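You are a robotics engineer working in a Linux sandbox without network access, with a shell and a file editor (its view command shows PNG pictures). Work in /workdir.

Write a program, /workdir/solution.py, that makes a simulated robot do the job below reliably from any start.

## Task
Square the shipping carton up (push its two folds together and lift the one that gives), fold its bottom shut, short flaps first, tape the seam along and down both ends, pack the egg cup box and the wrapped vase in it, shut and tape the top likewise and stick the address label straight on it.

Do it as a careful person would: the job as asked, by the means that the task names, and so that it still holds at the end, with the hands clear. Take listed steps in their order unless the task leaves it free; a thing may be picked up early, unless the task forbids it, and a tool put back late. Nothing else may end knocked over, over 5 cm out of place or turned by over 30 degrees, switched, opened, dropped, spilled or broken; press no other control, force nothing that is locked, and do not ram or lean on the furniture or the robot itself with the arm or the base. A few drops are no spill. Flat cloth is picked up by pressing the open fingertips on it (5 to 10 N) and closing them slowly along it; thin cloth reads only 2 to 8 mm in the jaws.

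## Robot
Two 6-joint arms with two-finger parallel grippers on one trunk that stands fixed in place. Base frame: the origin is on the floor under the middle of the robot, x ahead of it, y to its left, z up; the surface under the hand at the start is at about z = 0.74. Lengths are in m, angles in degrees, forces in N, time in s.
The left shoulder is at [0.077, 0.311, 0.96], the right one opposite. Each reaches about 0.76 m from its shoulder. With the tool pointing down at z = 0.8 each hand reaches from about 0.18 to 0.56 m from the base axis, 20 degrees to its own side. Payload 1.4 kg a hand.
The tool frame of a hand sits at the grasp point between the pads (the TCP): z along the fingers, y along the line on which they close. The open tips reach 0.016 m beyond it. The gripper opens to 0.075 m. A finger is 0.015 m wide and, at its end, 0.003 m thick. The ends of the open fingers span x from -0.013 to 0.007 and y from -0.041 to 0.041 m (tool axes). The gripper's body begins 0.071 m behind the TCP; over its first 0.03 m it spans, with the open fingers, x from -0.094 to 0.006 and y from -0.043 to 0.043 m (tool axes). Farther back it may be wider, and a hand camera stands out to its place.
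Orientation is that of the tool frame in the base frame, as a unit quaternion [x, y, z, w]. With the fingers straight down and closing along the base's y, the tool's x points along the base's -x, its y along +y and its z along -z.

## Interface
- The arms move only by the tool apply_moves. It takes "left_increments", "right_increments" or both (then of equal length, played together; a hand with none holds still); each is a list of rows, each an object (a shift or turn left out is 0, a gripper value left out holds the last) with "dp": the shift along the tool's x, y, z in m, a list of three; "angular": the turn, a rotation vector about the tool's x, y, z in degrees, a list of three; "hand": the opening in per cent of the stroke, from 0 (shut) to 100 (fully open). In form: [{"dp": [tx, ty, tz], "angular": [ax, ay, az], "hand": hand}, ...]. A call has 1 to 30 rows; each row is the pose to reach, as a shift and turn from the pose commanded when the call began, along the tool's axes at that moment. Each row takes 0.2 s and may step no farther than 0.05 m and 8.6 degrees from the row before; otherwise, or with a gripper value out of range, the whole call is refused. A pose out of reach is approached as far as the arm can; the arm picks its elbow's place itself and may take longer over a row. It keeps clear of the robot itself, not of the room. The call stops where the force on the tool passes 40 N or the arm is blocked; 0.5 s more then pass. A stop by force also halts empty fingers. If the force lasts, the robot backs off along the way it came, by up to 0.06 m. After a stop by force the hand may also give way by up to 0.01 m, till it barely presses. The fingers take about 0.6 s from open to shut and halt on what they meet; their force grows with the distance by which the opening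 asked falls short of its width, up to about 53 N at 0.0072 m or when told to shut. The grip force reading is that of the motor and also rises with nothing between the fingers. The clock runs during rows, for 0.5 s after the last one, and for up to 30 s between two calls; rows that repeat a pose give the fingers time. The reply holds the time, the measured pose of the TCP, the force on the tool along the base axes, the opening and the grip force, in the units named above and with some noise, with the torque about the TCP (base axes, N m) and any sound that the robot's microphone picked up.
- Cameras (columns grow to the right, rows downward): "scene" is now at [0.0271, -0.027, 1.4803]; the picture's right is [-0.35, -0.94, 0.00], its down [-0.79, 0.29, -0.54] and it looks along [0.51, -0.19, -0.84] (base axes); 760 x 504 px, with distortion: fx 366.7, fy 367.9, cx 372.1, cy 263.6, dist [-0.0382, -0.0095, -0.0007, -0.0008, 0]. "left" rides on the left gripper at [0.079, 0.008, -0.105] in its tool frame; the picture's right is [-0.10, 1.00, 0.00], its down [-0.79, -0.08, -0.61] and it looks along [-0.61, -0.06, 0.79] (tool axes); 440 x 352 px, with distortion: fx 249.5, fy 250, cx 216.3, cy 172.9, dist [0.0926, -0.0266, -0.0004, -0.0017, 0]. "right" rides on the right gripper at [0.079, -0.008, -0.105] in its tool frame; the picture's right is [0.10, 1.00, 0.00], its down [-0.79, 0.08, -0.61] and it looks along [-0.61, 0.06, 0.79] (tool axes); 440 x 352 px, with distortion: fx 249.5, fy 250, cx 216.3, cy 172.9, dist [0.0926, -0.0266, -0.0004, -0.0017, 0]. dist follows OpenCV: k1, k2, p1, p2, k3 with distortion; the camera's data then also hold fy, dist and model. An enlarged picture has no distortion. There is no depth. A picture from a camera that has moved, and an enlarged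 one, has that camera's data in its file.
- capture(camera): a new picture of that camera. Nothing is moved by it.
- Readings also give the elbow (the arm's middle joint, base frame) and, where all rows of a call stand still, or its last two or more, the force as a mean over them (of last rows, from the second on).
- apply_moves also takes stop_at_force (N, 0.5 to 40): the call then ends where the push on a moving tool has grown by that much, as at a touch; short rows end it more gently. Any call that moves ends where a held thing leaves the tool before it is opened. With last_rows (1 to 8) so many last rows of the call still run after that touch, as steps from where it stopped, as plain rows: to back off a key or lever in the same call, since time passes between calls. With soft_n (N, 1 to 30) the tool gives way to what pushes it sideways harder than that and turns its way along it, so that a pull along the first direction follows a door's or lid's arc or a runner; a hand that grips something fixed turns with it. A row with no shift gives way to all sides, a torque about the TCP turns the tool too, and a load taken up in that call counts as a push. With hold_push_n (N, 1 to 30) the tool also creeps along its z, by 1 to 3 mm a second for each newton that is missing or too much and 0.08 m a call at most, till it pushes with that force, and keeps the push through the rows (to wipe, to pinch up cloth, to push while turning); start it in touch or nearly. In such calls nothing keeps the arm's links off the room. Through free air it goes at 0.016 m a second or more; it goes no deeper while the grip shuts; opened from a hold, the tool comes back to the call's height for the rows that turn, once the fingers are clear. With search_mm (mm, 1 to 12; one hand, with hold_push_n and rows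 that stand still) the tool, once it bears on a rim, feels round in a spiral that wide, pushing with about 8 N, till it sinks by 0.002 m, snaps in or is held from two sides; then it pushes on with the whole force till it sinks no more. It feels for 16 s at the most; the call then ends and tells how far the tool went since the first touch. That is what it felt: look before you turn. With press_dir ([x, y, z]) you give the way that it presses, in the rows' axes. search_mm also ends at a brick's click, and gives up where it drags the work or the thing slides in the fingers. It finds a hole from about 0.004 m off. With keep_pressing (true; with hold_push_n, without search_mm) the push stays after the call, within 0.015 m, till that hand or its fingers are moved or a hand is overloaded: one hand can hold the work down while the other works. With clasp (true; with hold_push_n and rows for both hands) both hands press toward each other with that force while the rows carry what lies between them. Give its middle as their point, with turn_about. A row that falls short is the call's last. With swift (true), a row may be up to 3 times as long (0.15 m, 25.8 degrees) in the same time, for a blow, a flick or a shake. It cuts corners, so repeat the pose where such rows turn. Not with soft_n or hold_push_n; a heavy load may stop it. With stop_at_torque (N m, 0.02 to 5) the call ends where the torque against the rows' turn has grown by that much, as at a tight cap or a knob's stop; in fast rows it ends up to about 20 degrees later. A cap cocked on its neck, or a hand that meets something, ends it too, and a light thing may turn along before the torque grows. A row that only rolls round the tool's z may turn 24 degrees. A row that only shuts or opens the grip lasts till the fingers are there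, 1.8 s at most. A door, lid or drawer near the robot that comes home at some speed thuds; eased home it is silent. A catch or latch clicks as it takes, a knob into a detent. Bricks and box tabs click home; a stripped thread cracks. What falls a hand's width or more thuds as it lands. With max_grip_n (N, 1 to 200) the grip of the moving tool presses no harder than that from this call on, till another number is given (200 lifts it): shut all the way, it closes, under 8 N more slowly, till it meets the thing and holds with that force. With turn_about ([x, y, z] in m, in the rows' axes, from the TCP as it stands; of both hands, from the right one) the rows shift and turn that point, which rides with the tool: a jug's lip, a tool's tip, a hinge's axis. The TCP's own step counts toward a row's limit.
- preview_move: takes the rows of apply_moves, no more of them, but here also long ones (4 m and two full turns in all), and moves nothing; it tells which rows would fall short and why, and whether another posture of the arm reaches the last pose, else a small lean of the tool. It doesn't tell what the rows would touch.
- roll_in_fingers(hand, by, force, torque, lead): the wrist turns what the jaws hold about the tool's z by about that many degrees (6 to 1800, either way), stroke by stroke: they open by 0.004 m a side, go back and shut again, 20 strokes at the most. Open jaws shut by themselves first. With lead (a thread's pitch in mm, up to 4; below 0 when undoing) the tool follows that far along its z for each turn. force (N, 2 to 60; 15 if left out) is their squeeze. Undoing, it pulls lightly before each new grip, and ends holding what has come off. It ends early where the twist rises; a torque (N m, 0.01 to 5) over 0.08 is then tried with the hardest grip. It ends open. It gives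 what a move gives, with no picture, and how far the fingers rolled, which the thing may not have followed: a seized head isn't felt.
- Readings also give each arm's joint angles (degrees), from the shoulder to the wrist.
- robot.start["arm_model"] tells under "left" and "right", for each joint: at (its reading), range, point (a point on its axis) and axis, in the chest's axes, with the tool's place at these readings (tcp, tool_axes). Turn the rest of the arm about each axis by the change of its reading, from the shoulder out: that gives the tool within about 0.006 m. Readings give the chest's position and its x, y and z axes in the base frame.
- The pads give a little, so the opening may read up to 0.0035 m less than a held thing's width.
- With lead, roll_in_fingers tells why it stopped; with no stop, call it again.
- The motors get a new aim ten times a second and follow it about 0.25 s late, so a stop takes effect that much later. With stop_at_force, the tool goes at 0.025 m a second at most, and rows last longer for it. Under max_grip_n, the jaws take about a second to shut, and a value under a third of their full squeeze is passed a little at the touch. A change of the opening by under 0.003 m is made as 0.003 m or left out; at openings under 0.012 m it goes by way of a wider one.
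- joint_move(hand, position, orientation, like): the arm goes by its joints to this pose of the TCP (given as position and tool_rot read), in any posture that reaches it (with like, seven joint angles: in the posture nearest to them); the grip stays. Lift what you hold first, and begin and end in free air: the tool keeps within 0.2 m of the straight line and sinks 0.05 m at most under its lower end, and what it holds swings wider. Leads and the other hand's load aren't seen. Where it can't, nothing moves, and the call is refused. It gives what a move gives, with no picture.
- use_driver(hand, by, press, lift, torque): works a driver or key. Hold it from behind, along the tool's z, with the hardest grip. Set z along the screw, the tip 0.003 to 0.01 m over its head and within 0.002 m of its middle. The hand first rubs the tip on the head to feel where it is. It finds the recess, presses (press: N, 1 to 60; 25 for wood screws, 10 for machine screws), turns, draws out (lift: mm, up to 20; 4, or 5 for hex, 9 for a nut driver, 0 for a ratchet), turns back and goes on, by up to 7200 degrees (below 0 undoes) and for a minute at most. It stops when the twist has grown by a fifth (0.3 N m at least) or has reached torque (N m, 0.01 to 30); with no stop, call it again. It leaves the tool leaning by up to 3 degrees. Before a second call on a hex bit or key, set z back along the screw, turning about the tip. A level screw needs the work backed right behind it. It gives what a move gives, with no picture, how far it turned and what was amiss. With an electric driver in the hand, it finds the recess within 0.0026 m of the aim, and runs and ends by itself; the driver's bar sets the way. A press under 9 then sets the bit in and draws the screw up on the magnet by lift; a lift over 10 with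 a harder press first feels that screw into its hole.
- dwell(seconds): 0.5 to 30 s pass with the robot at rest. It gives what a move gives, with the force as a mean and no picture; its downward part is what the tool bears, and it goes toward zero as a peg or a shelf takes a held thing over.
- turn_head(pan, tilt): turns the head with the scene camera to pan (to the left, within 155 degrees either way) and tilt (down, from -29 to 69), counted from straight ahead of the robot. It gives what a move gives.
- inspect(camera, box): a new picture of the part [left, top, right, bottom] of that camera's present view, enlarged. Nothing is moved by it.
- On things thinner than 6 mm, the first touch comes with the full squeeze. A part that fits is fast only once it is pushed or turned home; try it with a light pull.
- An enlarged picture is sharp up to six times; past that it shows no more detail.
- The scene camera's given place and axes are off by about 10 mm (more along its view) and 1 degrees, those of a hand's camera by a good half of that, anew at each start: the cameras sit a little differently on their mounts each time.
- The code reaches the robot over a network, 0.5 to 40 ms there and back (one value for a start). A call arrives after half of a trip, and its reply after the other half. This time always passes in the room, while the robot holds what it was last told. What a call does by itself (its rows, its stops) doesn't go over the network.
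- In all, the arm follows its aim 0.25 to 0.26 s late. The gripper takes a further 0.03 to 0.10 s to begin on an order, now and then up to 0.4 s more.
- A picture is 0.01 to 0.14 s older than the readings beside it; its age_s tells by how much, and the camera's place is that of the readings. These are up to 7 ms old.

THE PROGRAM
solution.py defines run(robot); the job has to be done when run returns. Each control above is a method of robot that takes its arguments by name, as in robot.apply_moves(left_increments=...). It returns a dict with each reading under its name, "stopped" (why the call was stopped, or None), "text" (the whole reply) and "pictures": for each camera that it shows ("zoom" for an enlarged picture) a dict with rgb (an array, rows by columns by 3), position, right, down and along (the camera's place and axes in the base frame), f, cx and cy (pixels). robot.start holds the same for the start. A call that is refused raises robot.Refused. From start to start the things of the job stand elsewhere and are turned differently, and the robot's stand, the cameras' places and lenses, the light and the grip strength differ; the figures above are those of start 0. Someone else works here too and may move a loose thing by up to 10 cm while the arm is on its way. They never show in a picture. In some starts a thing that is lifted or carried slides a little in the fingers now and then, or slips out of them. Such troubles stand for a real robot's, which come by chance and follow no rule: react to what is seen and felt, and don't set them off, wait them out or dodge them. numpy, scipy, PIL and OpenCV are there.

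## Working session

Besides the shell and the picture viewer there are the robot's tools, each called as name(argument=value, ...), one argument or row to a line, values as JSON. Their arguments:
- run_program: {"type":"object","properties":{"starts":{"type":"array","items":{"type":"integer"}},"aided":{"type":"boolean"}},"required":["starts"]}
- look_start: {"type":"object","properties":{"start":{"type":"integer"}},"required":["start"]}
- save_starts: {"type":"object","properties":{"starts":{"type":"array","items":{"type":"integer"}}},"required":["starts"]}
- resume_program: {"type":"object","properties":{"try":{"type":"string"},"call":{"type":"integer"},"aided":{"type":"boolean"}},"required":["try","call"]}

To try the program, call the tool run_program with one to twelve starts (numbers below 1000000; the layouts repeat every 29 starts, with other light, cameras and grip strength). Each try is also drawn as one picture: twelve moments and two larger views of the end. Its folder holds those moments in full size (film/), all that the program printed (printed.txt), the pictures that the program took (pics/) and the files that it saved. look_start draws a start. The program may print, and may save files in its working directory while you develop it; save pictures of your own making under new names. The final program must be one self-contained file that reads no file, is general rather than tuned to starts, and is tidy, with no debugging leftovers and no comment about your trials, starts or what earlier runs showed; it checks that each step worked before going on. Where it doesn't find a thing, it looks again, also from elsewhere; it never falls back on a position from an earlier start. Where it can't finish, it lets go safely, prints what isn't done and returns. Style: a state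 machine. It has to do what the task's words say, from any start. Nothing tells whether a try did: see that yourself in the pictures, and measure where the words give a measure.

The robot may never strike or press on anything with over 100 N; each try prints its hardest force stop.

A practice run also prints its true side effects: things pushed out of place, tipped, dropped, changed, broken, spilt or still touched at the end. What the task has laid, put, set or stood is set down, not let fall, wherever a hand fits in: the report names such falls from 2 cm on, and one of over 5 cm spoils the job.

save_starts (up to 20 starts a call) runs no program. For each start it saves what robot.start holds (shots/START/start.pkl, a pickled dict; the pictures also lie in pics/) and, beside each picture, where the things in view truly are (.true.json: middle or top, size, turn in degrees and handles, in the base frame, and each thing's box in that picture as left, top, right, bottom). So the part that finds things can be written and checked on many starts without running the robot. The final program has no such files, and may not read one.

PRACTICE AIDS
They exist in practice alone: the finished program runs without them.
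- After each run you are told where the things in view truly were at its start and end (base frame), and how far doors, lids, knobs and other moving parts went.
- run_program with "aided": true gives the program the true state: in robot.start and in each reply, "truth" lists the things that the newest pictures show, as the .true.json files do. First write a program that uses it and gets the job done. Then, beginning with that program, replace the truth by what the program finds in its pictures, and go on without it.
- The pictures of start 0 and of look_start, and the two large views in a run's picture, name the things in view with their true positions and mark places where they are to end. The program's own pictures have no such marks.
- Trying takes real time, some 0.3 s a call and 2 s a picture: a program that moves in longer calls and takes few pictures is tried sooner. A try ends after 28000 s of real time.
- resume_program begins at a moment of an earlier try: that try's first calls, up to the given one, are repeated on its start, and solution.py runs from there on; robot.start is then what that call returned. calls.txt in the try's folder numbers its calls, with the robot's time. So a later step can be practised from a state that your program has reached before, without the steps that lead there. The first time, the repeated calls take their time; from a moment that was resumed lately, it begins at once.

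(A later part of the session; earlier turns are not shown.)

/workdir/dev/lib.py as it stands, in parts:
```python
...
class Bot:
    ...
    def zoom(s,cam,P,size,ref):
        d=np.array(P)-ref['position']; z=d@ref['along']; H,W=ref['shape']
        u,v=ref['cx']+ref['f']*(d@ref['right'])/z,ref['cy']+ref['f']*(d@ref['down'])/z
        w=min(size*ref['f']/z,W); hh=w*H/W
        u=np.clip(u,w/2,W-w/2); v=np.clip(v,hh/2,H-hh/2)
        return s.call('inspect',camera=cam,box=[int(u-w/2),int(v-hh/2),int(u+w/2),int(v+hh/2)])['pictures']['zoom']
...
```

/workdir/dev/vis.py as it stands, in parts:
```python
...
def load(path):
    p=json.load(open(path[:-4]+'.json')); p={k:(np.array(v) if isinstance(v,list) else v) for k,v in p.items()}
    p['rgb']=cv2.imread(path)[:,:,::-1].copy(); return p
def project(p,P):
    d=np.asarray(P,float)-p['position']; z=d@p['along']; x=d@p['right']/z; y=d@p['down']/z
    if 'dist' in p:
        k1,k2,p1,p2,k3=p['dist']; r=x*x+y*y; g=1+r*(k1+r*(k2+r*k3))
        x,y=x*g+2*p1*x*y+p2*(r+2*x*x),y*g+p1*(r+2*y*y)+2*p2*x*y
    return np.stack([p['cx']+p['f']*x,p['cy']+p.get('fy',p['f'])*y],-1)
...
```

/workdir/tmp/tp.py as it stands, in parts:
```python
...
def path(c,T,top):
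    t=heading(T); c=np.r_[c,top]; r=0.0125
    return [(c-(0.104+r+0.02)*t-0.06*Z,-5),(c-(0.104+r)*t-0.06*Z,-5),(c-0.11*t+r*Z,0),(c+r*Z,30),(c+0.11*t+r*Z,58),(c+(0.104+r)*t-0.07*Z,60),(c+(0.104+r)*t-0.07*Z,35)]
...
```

```bash
cd /workdir/dev; cat steps3.py; cat vis.py; cat ms.sh mont.py; cat ../solution.py; cat exp.py; cat clear.py
```

```text
from steps2 import *
def tape_start(b,rep,depth=0.05):
    L,R=b.L,b.R; c,ex,ey,top,yaw=b.mem['box']; at,where=taper(b); W=0.1155
    b.move({R:at(0.155,0.04)},swing=True,speed=0.15); b.settle(R); b.track({R:at(0.145,-depth)},speed=0.08); b.settle(R)
    b.move({R:at(W,-depth)},{R:at(W,-depth,0,4)},speed=0.03); wall=where()[0][0]
    b.track({R:at(wall,-depth,0,4.5)},bearing=True); rep('wall'); wall=where()[0][0]
    for z in np.r_[np.linspace(-depth,-0.012,4)[1:],np.arange(-0.007,0.04,0.005)]:
        b.track({R:at(wall,z,0,4.5)},speed=0.03,bearing=True); rep('up')
        if where()[0][0]<wall-0.008: break
    else: raise RuntimeError('no edge')
    s,z,_=where()[0]; s=min(s,wall-0.028); z=max(z,0.0125)
    b.move({R:at(s,z)},{R:at(s-0.003,z,0,0,3)},{R:at(s-0.008,z,0,0,7)},speed=0.03); rep('over')
    b.track(*[{R:at(k,z,0,0,7)} for k in np.linspace(s-0.008,0.015,4)[1:]],speed=0.04,bearing=True); rep('half')
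def tape_down(b,rep,al=55,depth=0.068):
    L,R=b.L,b.R; c,ex,ey,top,yaw=b.mem['box']; at,where=taper(b)
    s,z0,_=where()[0]; z=z0
    b.move({R:at(s,z0,al,0,4)})
    while z>z0-0.009 and s>-0.16:
        s-=0.006; b.track({R:at(s,z0,al,0,4)},speed=0.03,bearing=True); z=where()[0][1]
    s=where()[0][0]; rep('drop')
    b.move({R:at(s-0.003,z0-0.02,al,0,2)},{R:at(s-0.003,z0-0.03,al,-1,1)},speed=0.03); rep('below')
    b.move({R:at(s-0.003,z0-0.033,al,-4.5)},speed=0.03); rep('turned'); s,z,_=where()[0]
    if z>z0-0.02: print('climbed'); return
    for k in np.linspace(z,z0-0.0125-depth,5)[1:]: b.track({R:at(s,k,al+3,-5)},speed=0.03,bearing=True); rep('down')
    b.mem['end']=where()[0]
def label_frame(b):
    t=b.truth['address label']; a=heading(t['yaw']+90); return np.array(t['centre']),a,np.cross(Z,a),t['yaw']+90
def take_label(b,pitch=45,roll=90,deep=0.014):
    R=b.R; o,a,n,yaw=label_frame(b); M=aim(yaw,pitch,roll); H=o-0.019*a; R.bias*=0
    low=lambda w:np.array([0,-w/2*np.sign(roll),0.016-deep]); edge=lambda th:H-0.038*(cos(th)*a-sin(th)*Z); w=0.042
    b.fly(R,edge(0)+0.09*Z,M,w/0.075*100,at=low(w)); b.go(R,edge(0)-0.015*a+0.02*Z,at=low(w)); b.settle(R)
    b.track({R:Goal(edge(0)-0.012*a-0.004*Z,at=low(w))},{R:Goal(edge(0)-0.004*Z,at=low(w))},speed=0.04); b.settle(R,tol=0.002)
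    b.track(*[{R:Goal(edge(pitch*k),at=low(w))} for k in(0.33,0.66,0.9)],speed=0.03)
    b.move(*[{R:Goal(edge(pitch*0.9),grip=k/0.075*100,at=low(k))} for k in(0.03,0.02,0.01,0)],speed=0.02,max_grip_n=20); b.jaws(R,0); b.jaws(R,0)
    b.snap('pinched',o+0.03*Z,0.25); b.show(R)
    F=o+0.057*a; hinge=np.array([0,0,0.016-deep+0.038])
    b.move(*[{R:Goal(F-0.076*(cos(t)*a-sin(t)*Z),at=hinge)} for t in(15,30,45)],speed=0.04); b.go(R,R.wp+0.06*Z,speed=0.08)
    b.snap('peeled',o+0.06*Z,0.25); print(b.tr('address label')); b.mem['hinge']=hinge; b.mem['roll']=roll
def stick_label(b,pitch=35):
    L,R=b.L,b.R; c,ex,ey,top,yaw=pose(b); hinge=b.mem['hinge']; M=aim(yaw,pitch,b.mem['roll']); T=c-0.02*ey; T[2]=top+0.001; F=T+0.057*ex
    def rep(t): b.snap(t,T+0.03*Z,0.3); print(t,b.tr('address label'))
    arc=lambda t,dz=0:Goal(F-0.076*(cos(t)*ex-sin(t)*Z)+dz*Z,M,at=hinge); print(T,yaw)
    b.move({R:arc(pitch+10,0.06)},swing=True,speed=0.15); b.track({R:arc(pitch+10,0.012)},speed=0.06); b.settle(R,tol=0.002); rep('over'); b.save('over')
    b.track({R:arc(pitch+10)},{R:arc(30)},speed=0.03); rep('30')
    b.track({R:arc(15)},{R:arc(2)},speed=0.03); rep('flat')
    ML=aim(yaw-55,55); P=T+0.035*ex
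    b.fly(L,P+0.06*Z+0.02*ey,ML,0,at=TIP); b.go(L,P+0.02*Z,at=TIP); b.settle(L); b.go(L,P,at=TIP,speed=0.04); b.go(L,P,at=TIP,push=-6*Z); rep('pressed')
    b.move(*[{R:Goal(R.aimed(np.array([0,0,0.016])),grip=k/0.075*100,at=np.array([0,-k/2*np.sign(b.mem['roll']),0.016]))} for k in(0.008,0.016,0.024)],speed=0.03,max_grip_n=200); rep('open')
    b.go(R,R.wp-0.035*ex+0.005*Z,speed=0.03); rep('out'); b.go(R,R.wp-0.02*ex+0.08*Z); park(b,R)
    for s in(0,-0.04):
        b.go(L,P+0.015*Z,at=TIP); P=T+s*ex; b.go(L,P+0.03*Z,at=TIP); b.settle(L); b.go(L,P,at=TIP,speed=0.04); b.go(L,P,at=TIP,push=-6*Z); rep('pressed')
    b.go(L,P+0.05*Z,at=TIP); park(b,L); rep('done')
def pop(b,pitchL=50,leans=(18,0),forces=(12,16,20),lift=0.025):
    L,R=b.L,b.R; A,ex,ey,th0,yaw=tube(b); A=A-0.002*ex; C=A+0.344*ex+0.0087*Z
    EDGE=np.array([0,0.003,0.016]); FACE=np.array([0,0.005,0.009])
    ML=frame(cos(pitchL)*ex-sin(pitchL)*Z,x=-ey); MR=lambda lean:rot(ey,lean)@aim(yaw+90,78,0)
    L.bias*=0; R.bias*=0
    b.move({L:Goal(A-0.03*ex+0.06*Z,ML,0,at=EDGE),R:Goal(C+0.025*ex+0.06*Z,MR(leans[0]),0,at=FACE)},swing=True,speed=0.22,turn=40)
    b.move({L:Goal(A-0.012*ex+0.015*Z,at=EDGE),R:Goal(C+0.015*ex+0.015*Z,at=FACE)}); b.settle(L,R)
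    b.move({L:Goal(A-0.011*ex,at=EDGE),R:Goal(C+0.012*ex+0.001*Z,at=FACE)},speed=0.03); b.go(L,at=EDGE,push=-8*Z); b.settle(R,tol=0.0015); b.show(L,R)
    A=A-0.008*ex; C=C-0.008*ex+0.001*Z
    def both(f,dz,lean):
        d=unit(C+dz*Z-A); return {L:Goal(A-0.003*ex,ML,push=0.85*f*d*[1,1,0]-8*Z,at=EDGE),R:Goal(C+dz*Z,MR(lean),push=-f*d,at=FACE)}
    def rep(t):
        b.look(A+0.17*ex,0.5); d=R.at(FACE)-L.at(EDGE); print(t,'th',tube(b)[3],'gap %.1f up %.1f'%(np.linalg.norm(d)*1000,d[2]*1000),'L',((L.at(EDGE)-A)*1000).round(),'lean',np.degrees(np.arcsin(-R.R[:,2]@ex)).round(),R.force[1],L.force[1]); return np.linalg.norm(d)
    b.track({R:Goal(C,at=FACE)},speed=0.03); rep('touch'); b.move(both(5,0,leans[0])); rep('5N'); b.move(both(6,lift,leans[0]),speed=0.04); g0=rep('lifted')
    for k,f in enumerate(forces):
        for lean in np.linspace(*leans,4)[::1-2*(k%2)]:
            ok=b.move(both(f,lift,lean),turn=12)
            if rep(f'{f}N {lean:.0f}')<g0-0.008-0.0009*(f-6) or not ok: b.snap('pop',A+0.17*ex,0.5); print(tube(b)[3]); return
    b.snap('nopop',A+0.17*ex,0.5); print(tube(b)[3])
import numpy as np, cv2, json
def load(path):
    p=json.load(open(path[:-4]+'.json')); p={k:(np.array(v) if isinstance(v,list) else v) for k,v in p.items()}
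    p['rgb']=cv2.imread(path)[:,:,::-1].copy(); return p
def project(p,P):
    d=np.asarray(P,float)-p['position']; z=d@p['along']; x=d@p['right']/z; y=d@p['down']/z
    if 'dist' in p:
        k1,k2,p1,p2,k3=p['dist']; r=x*x+y*y; g=1+r*(k1+r*(k2+r*k3))
        x,y=x*g+2*p1*x*y+p2*(r+2*x*x),y*g+p1*(r+2*y*y)+2*p2*x*y
    return np.stack([p['cx']+p['f']*x,p['cy']+p.get('fy',p['f'])*y],-1)
def rectify(p,o,ex,ey,w,h,res):
    u,v=np.meshgrid((np.arange(int(w/res))+.5)*res-w/2,(np.arange(int(h/res))+.5)*res-h/2)
    m=project(p,np.asarray(o)+u[...,None]*ex+v[...,None]*ey).astype(np.float32)
    return cv2.remap(p['rgb'],m[...,0],m[...,1],cv2.INTER_LINEAR)
#!/bin/bash
# ms.sh [cols width [glob]] : montage of the newest run's snaps
cd /workdir; D=$(ls -dt runs/*/ | head -1); rm -f tmp/c.png
python3 dev/mont.py tmp/c.png ${1:-3} ${2:-500} $(ls $D${3:-s[0-9]*.png}) && echo $D
import sys,cv2,numpy as np
# usage: mont.py out cols width files...
out,cols,w=sys.argv[1],int(sys.argv[2]),int(sys.argv[3])
ims=[]
for f in sys.argv[4:]:
    im=cv2.imread(f); h=int(im.shape[0]*w/im.shape[1]); im=cv2.resize(im,(w,h),interpolation=cv2.INTER_AREA if w<im.shape[1] else cv2.INTER_CUBIC)
    cv2.putText(im,f.split('/')[-1][:-4],(4,14),0,0.5,(0,255,255),1); ims.append(im)
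H=max(i.shape[0] for i in ims)
ims=[cv2.copyMakeBorder(i,0,H-i.shape[0],0,0,0) for i in ims]
while len(ims)%cols: ims.append(np.zeros_like(ims[0]))
cv2.imwrite(out,np.vstack([np.hstack(ims[i:i+cols]) for i in range(0,len(ims),cols)]))
import sys
sys.path.insert(0,'/workdir/dev')
def run(robot):
    import exp
    exp.run(robot)
from steps3 import *
def run(robot):
    b=Bot(robot,'/workdir/runs/085_start0/clear.state'); L,R=b.L,b.R
    pop(b,forces=(10,13,16,19),lift=0.04)
from lib import *
def caps(h,p,R,gun=None):
    q=h.ik(p,R); _,_,(sh,el,w1,w2,up)=h.chain(q); z=R[:,2]; x=R[:,0]
    c=[(sh,el,0.045),(el,w1,0.045),(w1,w2,0.045),(w2-0.03*z,w2+0.06*z,0.052),(p-0.06*z-0.02*x,p,0.025),(p-0.11*z+0.079*x,p-0.11*z,0.02)]
    if gun is not None:
        rl,u=gun; r=p+R@rl; U=R@u; V=R[:,1]; o=r+0.106*U-0.061*V
        c+=[(o,o+0.001*U,0.06),(r,o+0.07*U+0.026*V,0.03),(o+0.07*U+0.026*V,o+0.18*U+0.026*V,0.018)]
    return c
def gap(A,B):
    t=np.linspace(0,1,7)[:,None]; best=9
    for a0,a1,ra in A:
        for b0,b1,rb in B:
            d=np.linalg.norm((a0+(a1-a0)*t)[:,None]-(b0+(b1-b0)*t)[None],axis=-1).min()-ra-rb; best=min(best,d)
    return best
```

View /workdir/start0/pics/000_scene.png

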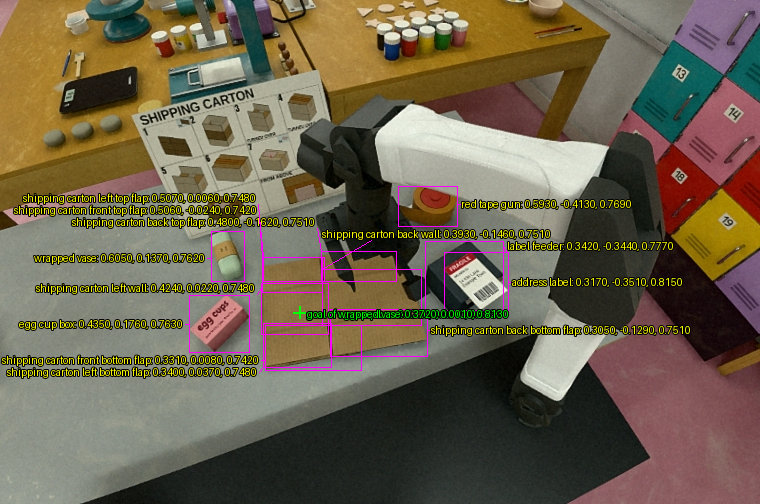

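```bash
cd /workdir; cat dev/dry.py dev/d.sh; ls runs/006_start1/pics runs/006_start1; ls shots/1 shots/1/pics; cat shots/1/pics/*scene.true.json | head -c 3500
```

```text
import sys; sys.path.insert(0,'/workdir/dev')
from lib import *
import lib, exp, io, contextlib
os.chdir('/workdir/tmp')
class Fake:
    def __init__(s):
        s.start=pickle.load(open('/workdir/shots/0/start.pkl','rb')); s.start['truth']=json.load(open('/workdir/shots/0/pics/000_scene.true.json'))['things']; s.pic=s.start['pictures']['scene']
    def __getattr__(s,name):
        def f(**k):
            return {'stopped':None,'text':'','pictures':{c:s.pic for c in('scene','left','right','zoom')}}
        return f

def send(s,rows,**o):
    for h,r in rows.items():
        ms=[h.margin(*h.fk(q)) for q,_ in r]; i=int(np.argmin(ms))
        f=sys._getframe(1)
        while 'lib.py' in f.f_code.co_filename: f=f.f_back
        if ms[i]<6: print('line',f.f_lineno,h.name,'margin',round(ms[i]),h.fk(r[i][0])[0],np.round(r[i][0]))
        h.cp,h.cR=h.fk(r[-1][0]); h.p,h.R=h.wp.copy(),h.wR.copy(); h.q=h.ik(h.p,h.R)
    return True
Bot.dry=True; Bot.hzoom=lambda *a,**k:None; Bot.send=send; Bot.show=lambda *a,**k:None; Bot.snap=lambda *a,**k:None; Bot.hsnap=lambda *a,**k:None; Bot.save=lambda *a:None
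_init=Bot.__init__
def init(s,robot,state=None):
    if state: robot.start={}
    _init(s,robot,state)
Bot.__init__=init
lib.print=lambda *a,**k:None; exp.print=lambda *a,**k:None
exp.run(Fake()); print('dry ok')
#!/bin/bash
cd /workdir; python3 dev/dry.py 2>&1 | grep '^line\|dry ok\|Err\|steps.*line\|exp.py.*line'
runs/006_start1:
calls.txt
film
film.png
pics
printed.txt
solution.py
truth.json

runs/006_start1/pics:
000_left.json
000_left.png
000_right.json
000_right.png
000_scene.json
000_scene.png
004_scene.json
004_scene.png
005_zoom.json
005_zoom.png
006_zoom.json
006_zoom.png
shots/1:
pics
start.pkl

shots/1/pics:
000_left.json
000_left.png
000_left.true.json
000_right.json
000_right.png
000_right.true.json
000_scene.json
000_scene.png
000_scene.true.json
{"time_s": 0.0, "things": [{"name": "egg cup box", "centre": [0.329, 0.2, 0.763], "size": [0.1, 0.054, 0.046], "yaw": 35.0, "tilt": 0, "foot_top_z": [0.74, 0.786], "box": [227, 280, 283, 345]}, {"name": "shipping carton inside", "top": [0.465, 0.061, 0.813], "size": [0.188, 0.128], "yaw": -89.0}, {"name": "wrapped vase", "centre": [0.553, 0.219, 0.762], "size": [0.125, 0.046, 0.044], "yaw": -168.0, "tilt": 0, "foot_top_z": [0.74, 0.784], "box": [259, 219, 268, 244]}, {"name": "address label", "centre": [0.431, -0.307, 0.815], "size": [0.076, 0.114, 0.0], "yaw": -94.0, "tilt": 0, "foot_top_z": [0.814, 0.816], "box": [497, 222, 544, 274]}, {"name": "shipping carton back bottom flap", "centre": [0.426, -0.08, 0.751], "handles": [[0.399, -0.112, 0.751]], "moves": "turns", "axis": [0.01, -1.0, 0.0], "pivot": [0.461, -0.079, 0.751], "now": 0.0, "shut_open": [90.0, 0.0], "box": [352, 252, 450, 286]}, {"name": "shipping carton left bottom flap", "centre": [0.427, 0.091, 0.748], "handles": [[0.4, 0.068, 0.749]], "moves": "turns",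 "axis": [0.01, -1.0, 0.03], "pivot": [0.463, 0.091, 0.748], "now": 0.0, "shut_open": [90.0, 0.0], "box": [283, 253, 350, 287]}, {"name": "shipping carton front bottom flap", "centre": [0.423, 0.06, 0.742], "handles": [[0.396, 0.092, 0.742]], "moves": "turns", "axis": [-0.01, 1.0, 0.0], "pivot": [0.459, 0.061, 0.742], "now": 0.0, "shut_open": [90.0, 0.0], "box": [283, 256, 380, 289]}, {"name": "shipping carton back wall", "centre": [0.514, -0.078, 0.751], "moves": "turns", "axis": [-1.0, -0.01, 0.0], "pivot": [0.516, -0.178, 0.749], "now": 178.0, "shut_open": [90.0, 0.0], "box": [350, 212, 438, 255]}, {"name": "shipping carton left wall", "centre": [0.512, 0.092, 0.748], "moves": "turns", "axis": [-1.0, -0.01, 0.0], "pivot": [0.513, 0.022, 0.749], "now": 2.0, "shut_open": [90.0, 0.0], "box": [283, 214, 351, 256]}, {"name": "label feeder", "centre": [0.457, -0.309, 0.777], "size": [0.12, 0.118, 0.075], "yaw": -94.0, "tilt": 0, "foot_top_z": [0.74, 0.815], "box": [477, 212, 552, 278]}, {"name": "shipping carton back top flap", "centre": [0.603, -0.077, 0.751], "handles": [[0.63, -0.076, 0.751]], "moves": "turns", "axis": [-0.01, 1.0, 0.0], "pivot": [0.567, -0.077, 0.751], "now": 0.0, "shut_open": [90.0, 0.0], "box": [351, 188, 389, 213]}, {"name": "shipping carton front top flap", "centre": [0.601, 0.063, 0.742], "handles": [[0.628, 0.063, 0.742]], "moves": "turns", "axis": [0.01, -1.0, 0.0], "pivot": [0.565, 0.062, 0.742], "now": 0.0, "shut_open": [90.0, 0.0], "box": [349, 191, 352, 214]}, {"name": "shipping carton left top flap", "centre": [0.597, 0.093, 0.748], "handles": [[0.624, 0.093, 0.748]], "moves": "turns", "axis": [-0.01, 1.0, -0.03], "pivot": [0.561, 0.093, 0.748], "now": 0.0, "shut_open": [90.0, 0.0], "box": [289, 190, 349, 217]}]}
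```

```bash
cd /workdir; python3 dev/mont.py tmp/c.png 3 620 $(for s in 1 2 3 4 8 11 14 18 19 22 23 26; do cp runs/006_start$s/pics/004_scene.png tmp/sv$s.png; echo tmp/sv$s.png; done); cat runs/006_start1/pics/005_zoom.json; cat runs/006_start1/pics/004_scene.json; python3 -c "
import cv2;print(cv2.imread('runs/006_start1/pics/005_zoom.png').shape)"; head -c 1500 runs/006_start1/truth.json
```

```text
{"position": [0.0375, -0.0116, 1.4875], "right": [-0.1385, -0.9904, 0.0], "down": [-0.7812, 0.1093, -0.6146], "along": [0.6087, -0.0851, -0.7888], "f": 1977.9, "cx": -216.1, "cy": 68.6, "age_s": 0.018}{"position": [0.0375, -0.0116, 1.4875], "right": [-0.1385, -0.9904, 0.0], "down": [-0.7812, 0.1093, -0.6146], "along": [0.6087, -0.0851, -0.7888], "f": 402.4, "cx": 372.1, "cy": 263.6, "fy": 403.7, "dist": [-0.0382, -0.0095, -0.0007, -0.0008, 0], "model": "radial", "age_s": 0.045}(505, 760, 3)
{"egg cup box": {"name": "egg cup box", "centre": [0.329, 0.2, 0.763], "size": [0.1, 0.054, 0.046], "yaw": 35.0, "tilt": 0, "foot_top_z": [0.74, 0.786]}, "shipping carton inside": {"name": "shipping carton inside", "top": [0.465, 0.061, 0.813], "size": [0.188, 0.128], "yaw": -89.0}, "wrapped vase": {"name": "wrapped vase", "centre": [0.553, 0.219, 0.762], "size": [0.125, 0.046, 0.044], "yaw": -168.0, "tilt": 0, "foot_top_z": [0.74, 0.784]}, "address label": {"name": "address label", "centre": [0.431, -0.307, 0.815], "size": [0.076, 0.114, 0.0], "yaw": -94.0, "tilt": 0, "foot_top_z": [0.814, 0.816]}, "shipping carton back bottom flap": {"name": "shipping carton back bottom flap", "centre": [0.426, -0.08, 0.751], "handles": [[0.399, -0.112, 0.751]], "moves": "turns", "axis": [0.01, -1.0, 0.0], "pivot": [0.461, -0.079, 0.751], "now": 0.0, "shut_open": [90.0, 0.0]}, "shipping carton left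 bottom flap": {"name": "shipping carton left bottom flap", "centre": [0.427, 0.091, 0.748], "handles": [[0.4, 0.068, 0.749]], "moves": "turns", "axis": [0.01, -1.0, 0.03], "pivot": [0.463, 0.091, 0.748], "now": 0.0, "shut_open": [90.0, 0.0]}, "shipping carton front bottom flap": {"name": "shipping carton front bottom flap", "centre": [0.423, 0.06, 0.742], "handles": [[0.396, 0.092, 0.742]], "moves": "turns", "axis": [-0.01, 1.0, 0.0], "pivot": [0.459, 0.061, 0.742], "now": 0.0, "shut_open": [90.0, 0.0]}, "shipping carton back wall": {"name": "shipping carton back wall", "centre": [0.514, -0.078, cp: cannot stat 'runs/006_start2/pics/004_scene.png': No such file or directory
cp: cannot stat 'runs/006_start3/pics/004_scene.png': No such file or directory
cp: cannot stat 'runs/006_start4/pics/004_scene.png': No such file or directory
cp: cannot stat 'runs/006_start8/pics/004_scene.png': No such file or directory
cp: cannot stat 'runs/006_start18/pics/004_scene.png': No such file or directory
cp: cannot stat 'runs/006_start19/pics/004_scene.png': No such file or directory
cp: cannot stat 'runs/006_start22/pics/004_scene.png': No such file or directory
cp: cannot stat 'runs/006_start26/pics/004_scene.png': No such file or directory
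[ WARN:0@0.019] global loadsave.cpp:275 findDecoder imread_('tmp/sv2.png'): can't open/read file: check file path/integrity
Traceback (most recent call last):
  File "/workdir/dev/mont.py", line 6, in <module>
    im=cv2.imread(f); h=int(im.shape[0]*w/im.shape[1]); im=cv2.resize(im,(w,h),interpolation=cv2.INTER_AREA if w<im.shape[1] else cv2.INTER_CUBIC)
                            ^^^^^^^^
AttributeError: 'NoneType' object has no attribute 'shape'
```

View /workdir/tmp/c.png

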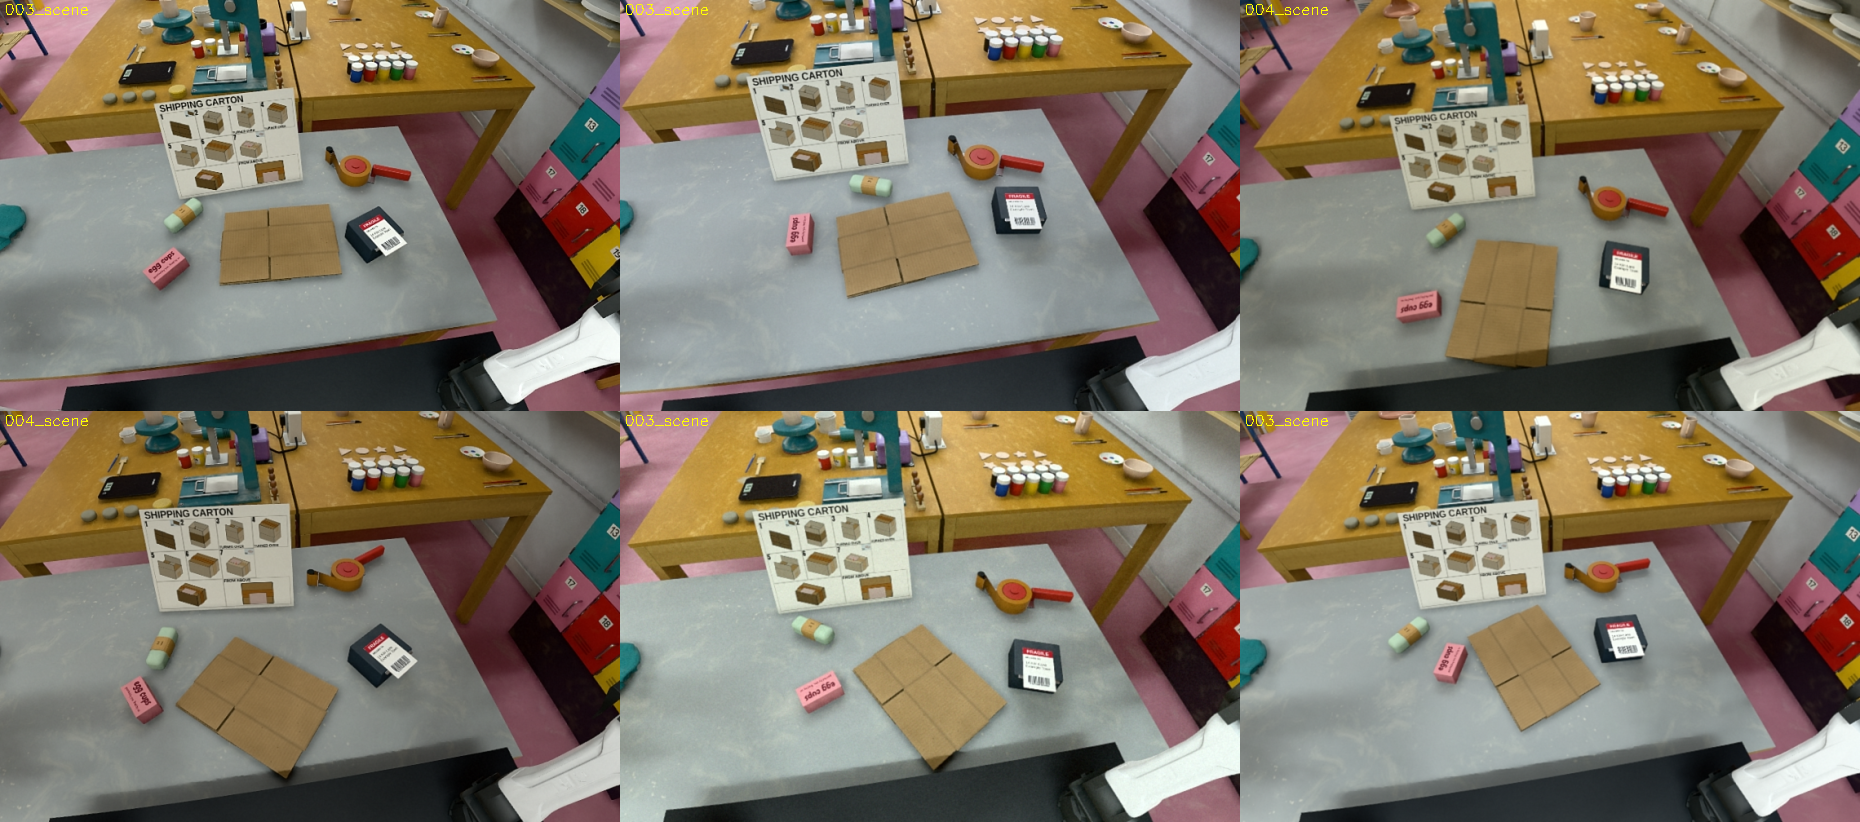

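```bash
cd /workdir; cat > tmp/st.py <<'E'
import sys; sys.path.insert(0,'dev')
from vis import *; import glob
for s in (1,2,3,4,8,11,14,18,19,22,23,26):
    fs=sorted(glob.glob(f'runs/006_start{s}/pics/*scene.png'))[1:]+sorted(glob.glob(f'runs/006_start{s}/pics/*zoom.png'))
    T=json.load(open(f'runs/006_start{s}/truth.json'))
    out=[]
    for f in fs:
        p=load(f); im=p['rgb'].astype(float); mx=im.max(2); sat=(mx-im.min(2))/(mx+1)
        m=(sat<0.2)&(mx>70)&(mx<200); out.append(np.median(im[m],0).astype(int))
    p=load(fs[0]); g=out[0]; im=(p['rgb']/g).astype(np.float32); hsv=cv2.cvtColor(cv2.GaussianBlur(im,(0,0),1),cv2.COLOR_RGB2HSV)
    def at(P):
        u,v=project(p,P).round().astype(int); h=np.median(hsv[v-2:v+3,u-2:u+3].reshape(-1,3),0); return '%3d %.2f %.2f'%tuple(h)
    v=T['wrapped vase']; a=np.radians(v['yaw']); 
    print(s,*out,'| C',at(np.array(T['shipping carton back wall']['centre'])),'| E',at(T['egg cup box']['centre']),'| V',at(np.array(v['centre'])+0.04*np.array([np.cos(a),np.sin(a),0.4])),'| band',at(np.array(v['centre'])+[0,0,.02]))
for s in range(29):
    T={t['name']:t for t in json.load(open(f'shots/{s}/pics/000_scene.true.json'))['things']}
    o=[]
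    for n in('egg cup box','wrapped vase'):
        t=T.get(n)
        if t: d=np.array(t['centre'][:2])-[.06,.3]; o.append('%s (%.2f %.2f) r %.2f rel %3d'%(n[:3],*t['centre'][:2],np.hypot(*d),(t['yaw']-np.degrees(np.arctan2(d[1],d[0]))+90)%180-90))
        else: o.append(' '*31)
    c=T.get('shipping carton inside'); f=T.get('label feeder')
    print('%2d'%s,*o,c and (c['top'][:2],c['yaw']),f and (f['centre'][:2],f['yaw']),sep=' | ')
E
python3 tmp/st.py
```

```text
1 [150 154 147] [147 152 144] [155 161 154] | C  33 0.47 1.05 | E 351 0.35 1.53 | V 107 0.12 1.32 | band  35 0.50 1.21
2 [141 147 144] [140 146 143] [149 157 154] | C  34 0.52 0.97 | E 354 0.39 1.41 | V  61 0.18 1.31 | band  34 0.52 1.29
3 [143 151 145] [140 149 144] [154 164 159] | C  33 0.47 1.03 | E 352 0.38 1.34 | V 104 0.12 1.32 | band  34 0.50 1.29
4 [129 137 131] [128 136 131] [117 125 119] [130 139 133] | C  33 0.48 1.09 | E 352 0.44 1.23 | V 112 0.12 1.37 | band  35 0.55 1.19
8 [155 163 165] [153 160 162] [160 170 172] | C  33 0.47 0.97 | E 353 0.36 1.46 | V 104 0.15 1.00 | band  35 0.58 0.98
11 [136 140 131] [127 130 121] [137 142 133] | C  34 0.49 1.07 | E 352 0.38 1.51 | V 108 0.09 1.22 | band  33 0.42 1.14
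14 [129 133 128] [122 125 120] [129 134 129] | C  33 0.49 1.07 | E 352 0.53 0.99 | V 105 0.12 1.37 | band  34 0.55 1.19
18 [149 155 149] [135 140 133] [147 153 148] | C  33 0.47 1.03 | E 353 0.40 1.29 | V 105 0.11 1.23 | band  33 0.38 0.99
19 [162 172 166] [166 177 172] [150 159 153] [172 184 178] | C  33 0.45 1.05 | E 354 0.38 1.23 | V  34 0.50 1.24 | band  46 0.29 1.15
22 [152 160 158] [152 160 158] [155 163 161] | C  32 0.48 0.98 | E 353 0.37 1.51 | V 107 0.12 1.37 | band  33 0.49 1.20
23 [141 153 150] [139 151 149] [144 157 155] | C  33 0.47 1.02 | E 355 0.42 1.10 | V 113 0.11 1.37 | band  34 0.53 1.21
26 [147 155 147] [143 151 143] [151 160 152] | C  33 0.50 0.96 | E 353 0.37 1.46 | V 107 0.01 0.92 | band  90 0.14 1.13
 0 | egg (0.43 0.18) r 0.39 rel -38 | wra (0.60 0.14) r 0.57 rel  23 | ([0.372, 0.001], -100.0) | ([0.342, -0.344], -76.0)
 1 | egg (0.33 0.20) r 0.29 rel  55 | wra (0.55 0.22) r 0.50 rel  21 | ([0.465, 0.061], -89.0) | ([0.457, -0.309], -94.0)
 2 | egg (0.46 0.31) r 0.40 rel -48 | wra (0.64 0.29) r 0.58 rel -42 | ([0.473, 0.071], -92.0) | ([0.484, -0.274], -66.0)
 3 | egg (0.61 0.07) r 0.60 rel -25 | wra (0.53 0.31) r 0.47 rel  -9 | ([0.334, 0.088], -62.0) | ([0.478, -0.253], -94.0)
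 4 | egg (0.27 0.15) r 0.26 rel  74 | wra (0.48 0.30) r 0.42 rel -72 | ([0.445, 0.068], -115.0) | ([0.37, -0.268], -122.0)
 5 | egg (0.39 0.23) r 0.33 rel   6 | wra (0.55 0.29) r 0.49 rel -86 | ([0.368, 0.066], -106.0) | ([0.423, -0.286], -69.0)
 6 | egg (0.39 0.19) r 0.34 rel -40 | wra (0.58 0.26) r 0.52 rel  39 | ([0.483, 0.034], -95.0) | ([0.371, -0.349], -78.0)
 7 | egg (0.36 0.28) r 0.30 rel   6 | wra (0.54 0.33) r 0.48 rel -65 | ([0.457, 0.098], -82.0) | ([0.408, -0.281], -101.0)
 8 | egg (0.55 0.25) r 0.50 rel   5 | wra (0.70 0.06) r 0.68 rel -88 | ([0.455, 0.047], -82.0) | ([0.54, -0.333], -97.0)
 9 | egg (0.36 0.19) r 0.32 rel  34 | wra (0.53 0.26) r 0.48 rel  47 | ([0.397, -0.006], -73.0) | ([0.487, -0.336], -78.0)
10 | egg (0.45 0.23) r 0.40 rel  79 | wra (0.60 0.26) r 0.54 rel  70 | ([0.404, 0.054], -88.0) | ([0.441, -0.279], -106.0)
11 | egg (0.36 0.27) r 0.30 rel -79 | wra (0.60 0.22) r 0.55 rel -39 | ([0.29, 0.013], -13.0) | ([0.393, -0.282], -110.0)
12 | egg (0.53 0.28) r 0.47 rel  69 | wra (0.64 0.23) r 0.59 rel -76 | ([0.451, 0.061], -104.0) | ([0.416, -0.269], -117.0)
13 | egg (0.41 0.30) r 0.35 rel -78 | wra (0.53 0.33) r 0.47 rel  37 | ([0.41, 0.031], -70.0) | ([0.459, -0.293], -88.0)
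14 | egg (0.43 0.34) r 0.37 rel  25 | wra (0.58 0.31) r 0.52 rel -16 | ([0.408, 0.143], -129.0) | ([0.455, -0.273], -58.0)
15 | egg (0.48 0.16) r 0.44 rel  23 | wra (0.60 0.18) r 0.55 rel -87 | ([0.374, 0.01], -103.0) | ([0.388, -0.319], -98.0)
16 | egg (0.30 0.18) r 0.27 rel  77 | wra (0.48 0.29) r 0.42 rel  63 | ([0.446, 0.023], -78.0) | ([0.474, -0.342], -81.0)
17 | egg (0.38 0.22) r 0.33 rel -62 | wra (0.59 0.21) r 0.54 rel  33 | ([0.411, 0.022], -74.0) | ([0.473, -0.327], -109.0)
18 | egg (0.46 0.15) r 0.43 rel  24 | wra (0.61 0.17) r 0.57 rel -84 | ([0.424, 0.025], 176.0) | ([0.411, -0.327], -94.0)
19 | egg (0.41 0.18) r 0.37 rel -47 | wra (0.62 0.22) r 0.56 rel  65 | ([0.434, -0.008], -148.0) | ([0.396, -0.368], -108.0)
20 | egg (0.54 0.18) r 0.50 rel  34 | wra (0.68 0.14) r 0.63 rel  80 | ([0.429, -0.027], -101.0) | ([0.381, -0.333], -106.0)
21 | egg (0.45 0.31) r 0.39 rel  72 | wra (0.61 0.33) r 0.55 rel  80 | ([0.38, 0.096], -127.0) | ([0.376, -0.26], -73.0)
22 | egg (0.51 0.19) r 0.47 rel  -5 | wra (0.64 0.32) r 0.58 rel -46 | ([0.456, -0.105], 23.0) | ([0.507, -0.293], -92.0)
23 | egg (0.70 0.18) r 0.65 rel -78 | wra (0.36 0.33) r 0.30 rel -15 | ([0.401, 0.167], -94.0) | ([0.523, -0.209], -84.0)
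24 | egg (0.47 0.29) r 0.41 rel  47 | wra (0.63 0.26) r 0.57 rel -85 | ([0.411, 0.099], -97.0) | ([0.37, -0.283], -115.0)
25 | egg (0.48 0.25) r 0.43 rel -11 | wra (0.59 0.33) r 0.53 rel -80 | ([0.444, 0.049], -106.0) | ([0.432, -0.332], -103.0)
26 | egg (0.51 0.34) r 0.45 rel  69 | wra (0.69 0.34) r 0.63 rel -58 | ([0.457, 0.13], -67.0) | ([0.515, -0.227], -92.0)
27 | egg (0.45 0.29) r 0.39 rel -33 | wra (0.60 0.31) r 0.54 rel -64 | ([0.39, 0.099], -99.0) | ([0.412, -0.262], -86.0)
28 | egg (0.57 0.19) r 0.52 rel  77 | wra (0.51 0.33) r 0.45 rel -67 | ([0.294, 0.047], -70.0) | ([0.372, -0.253], -71.0)
```

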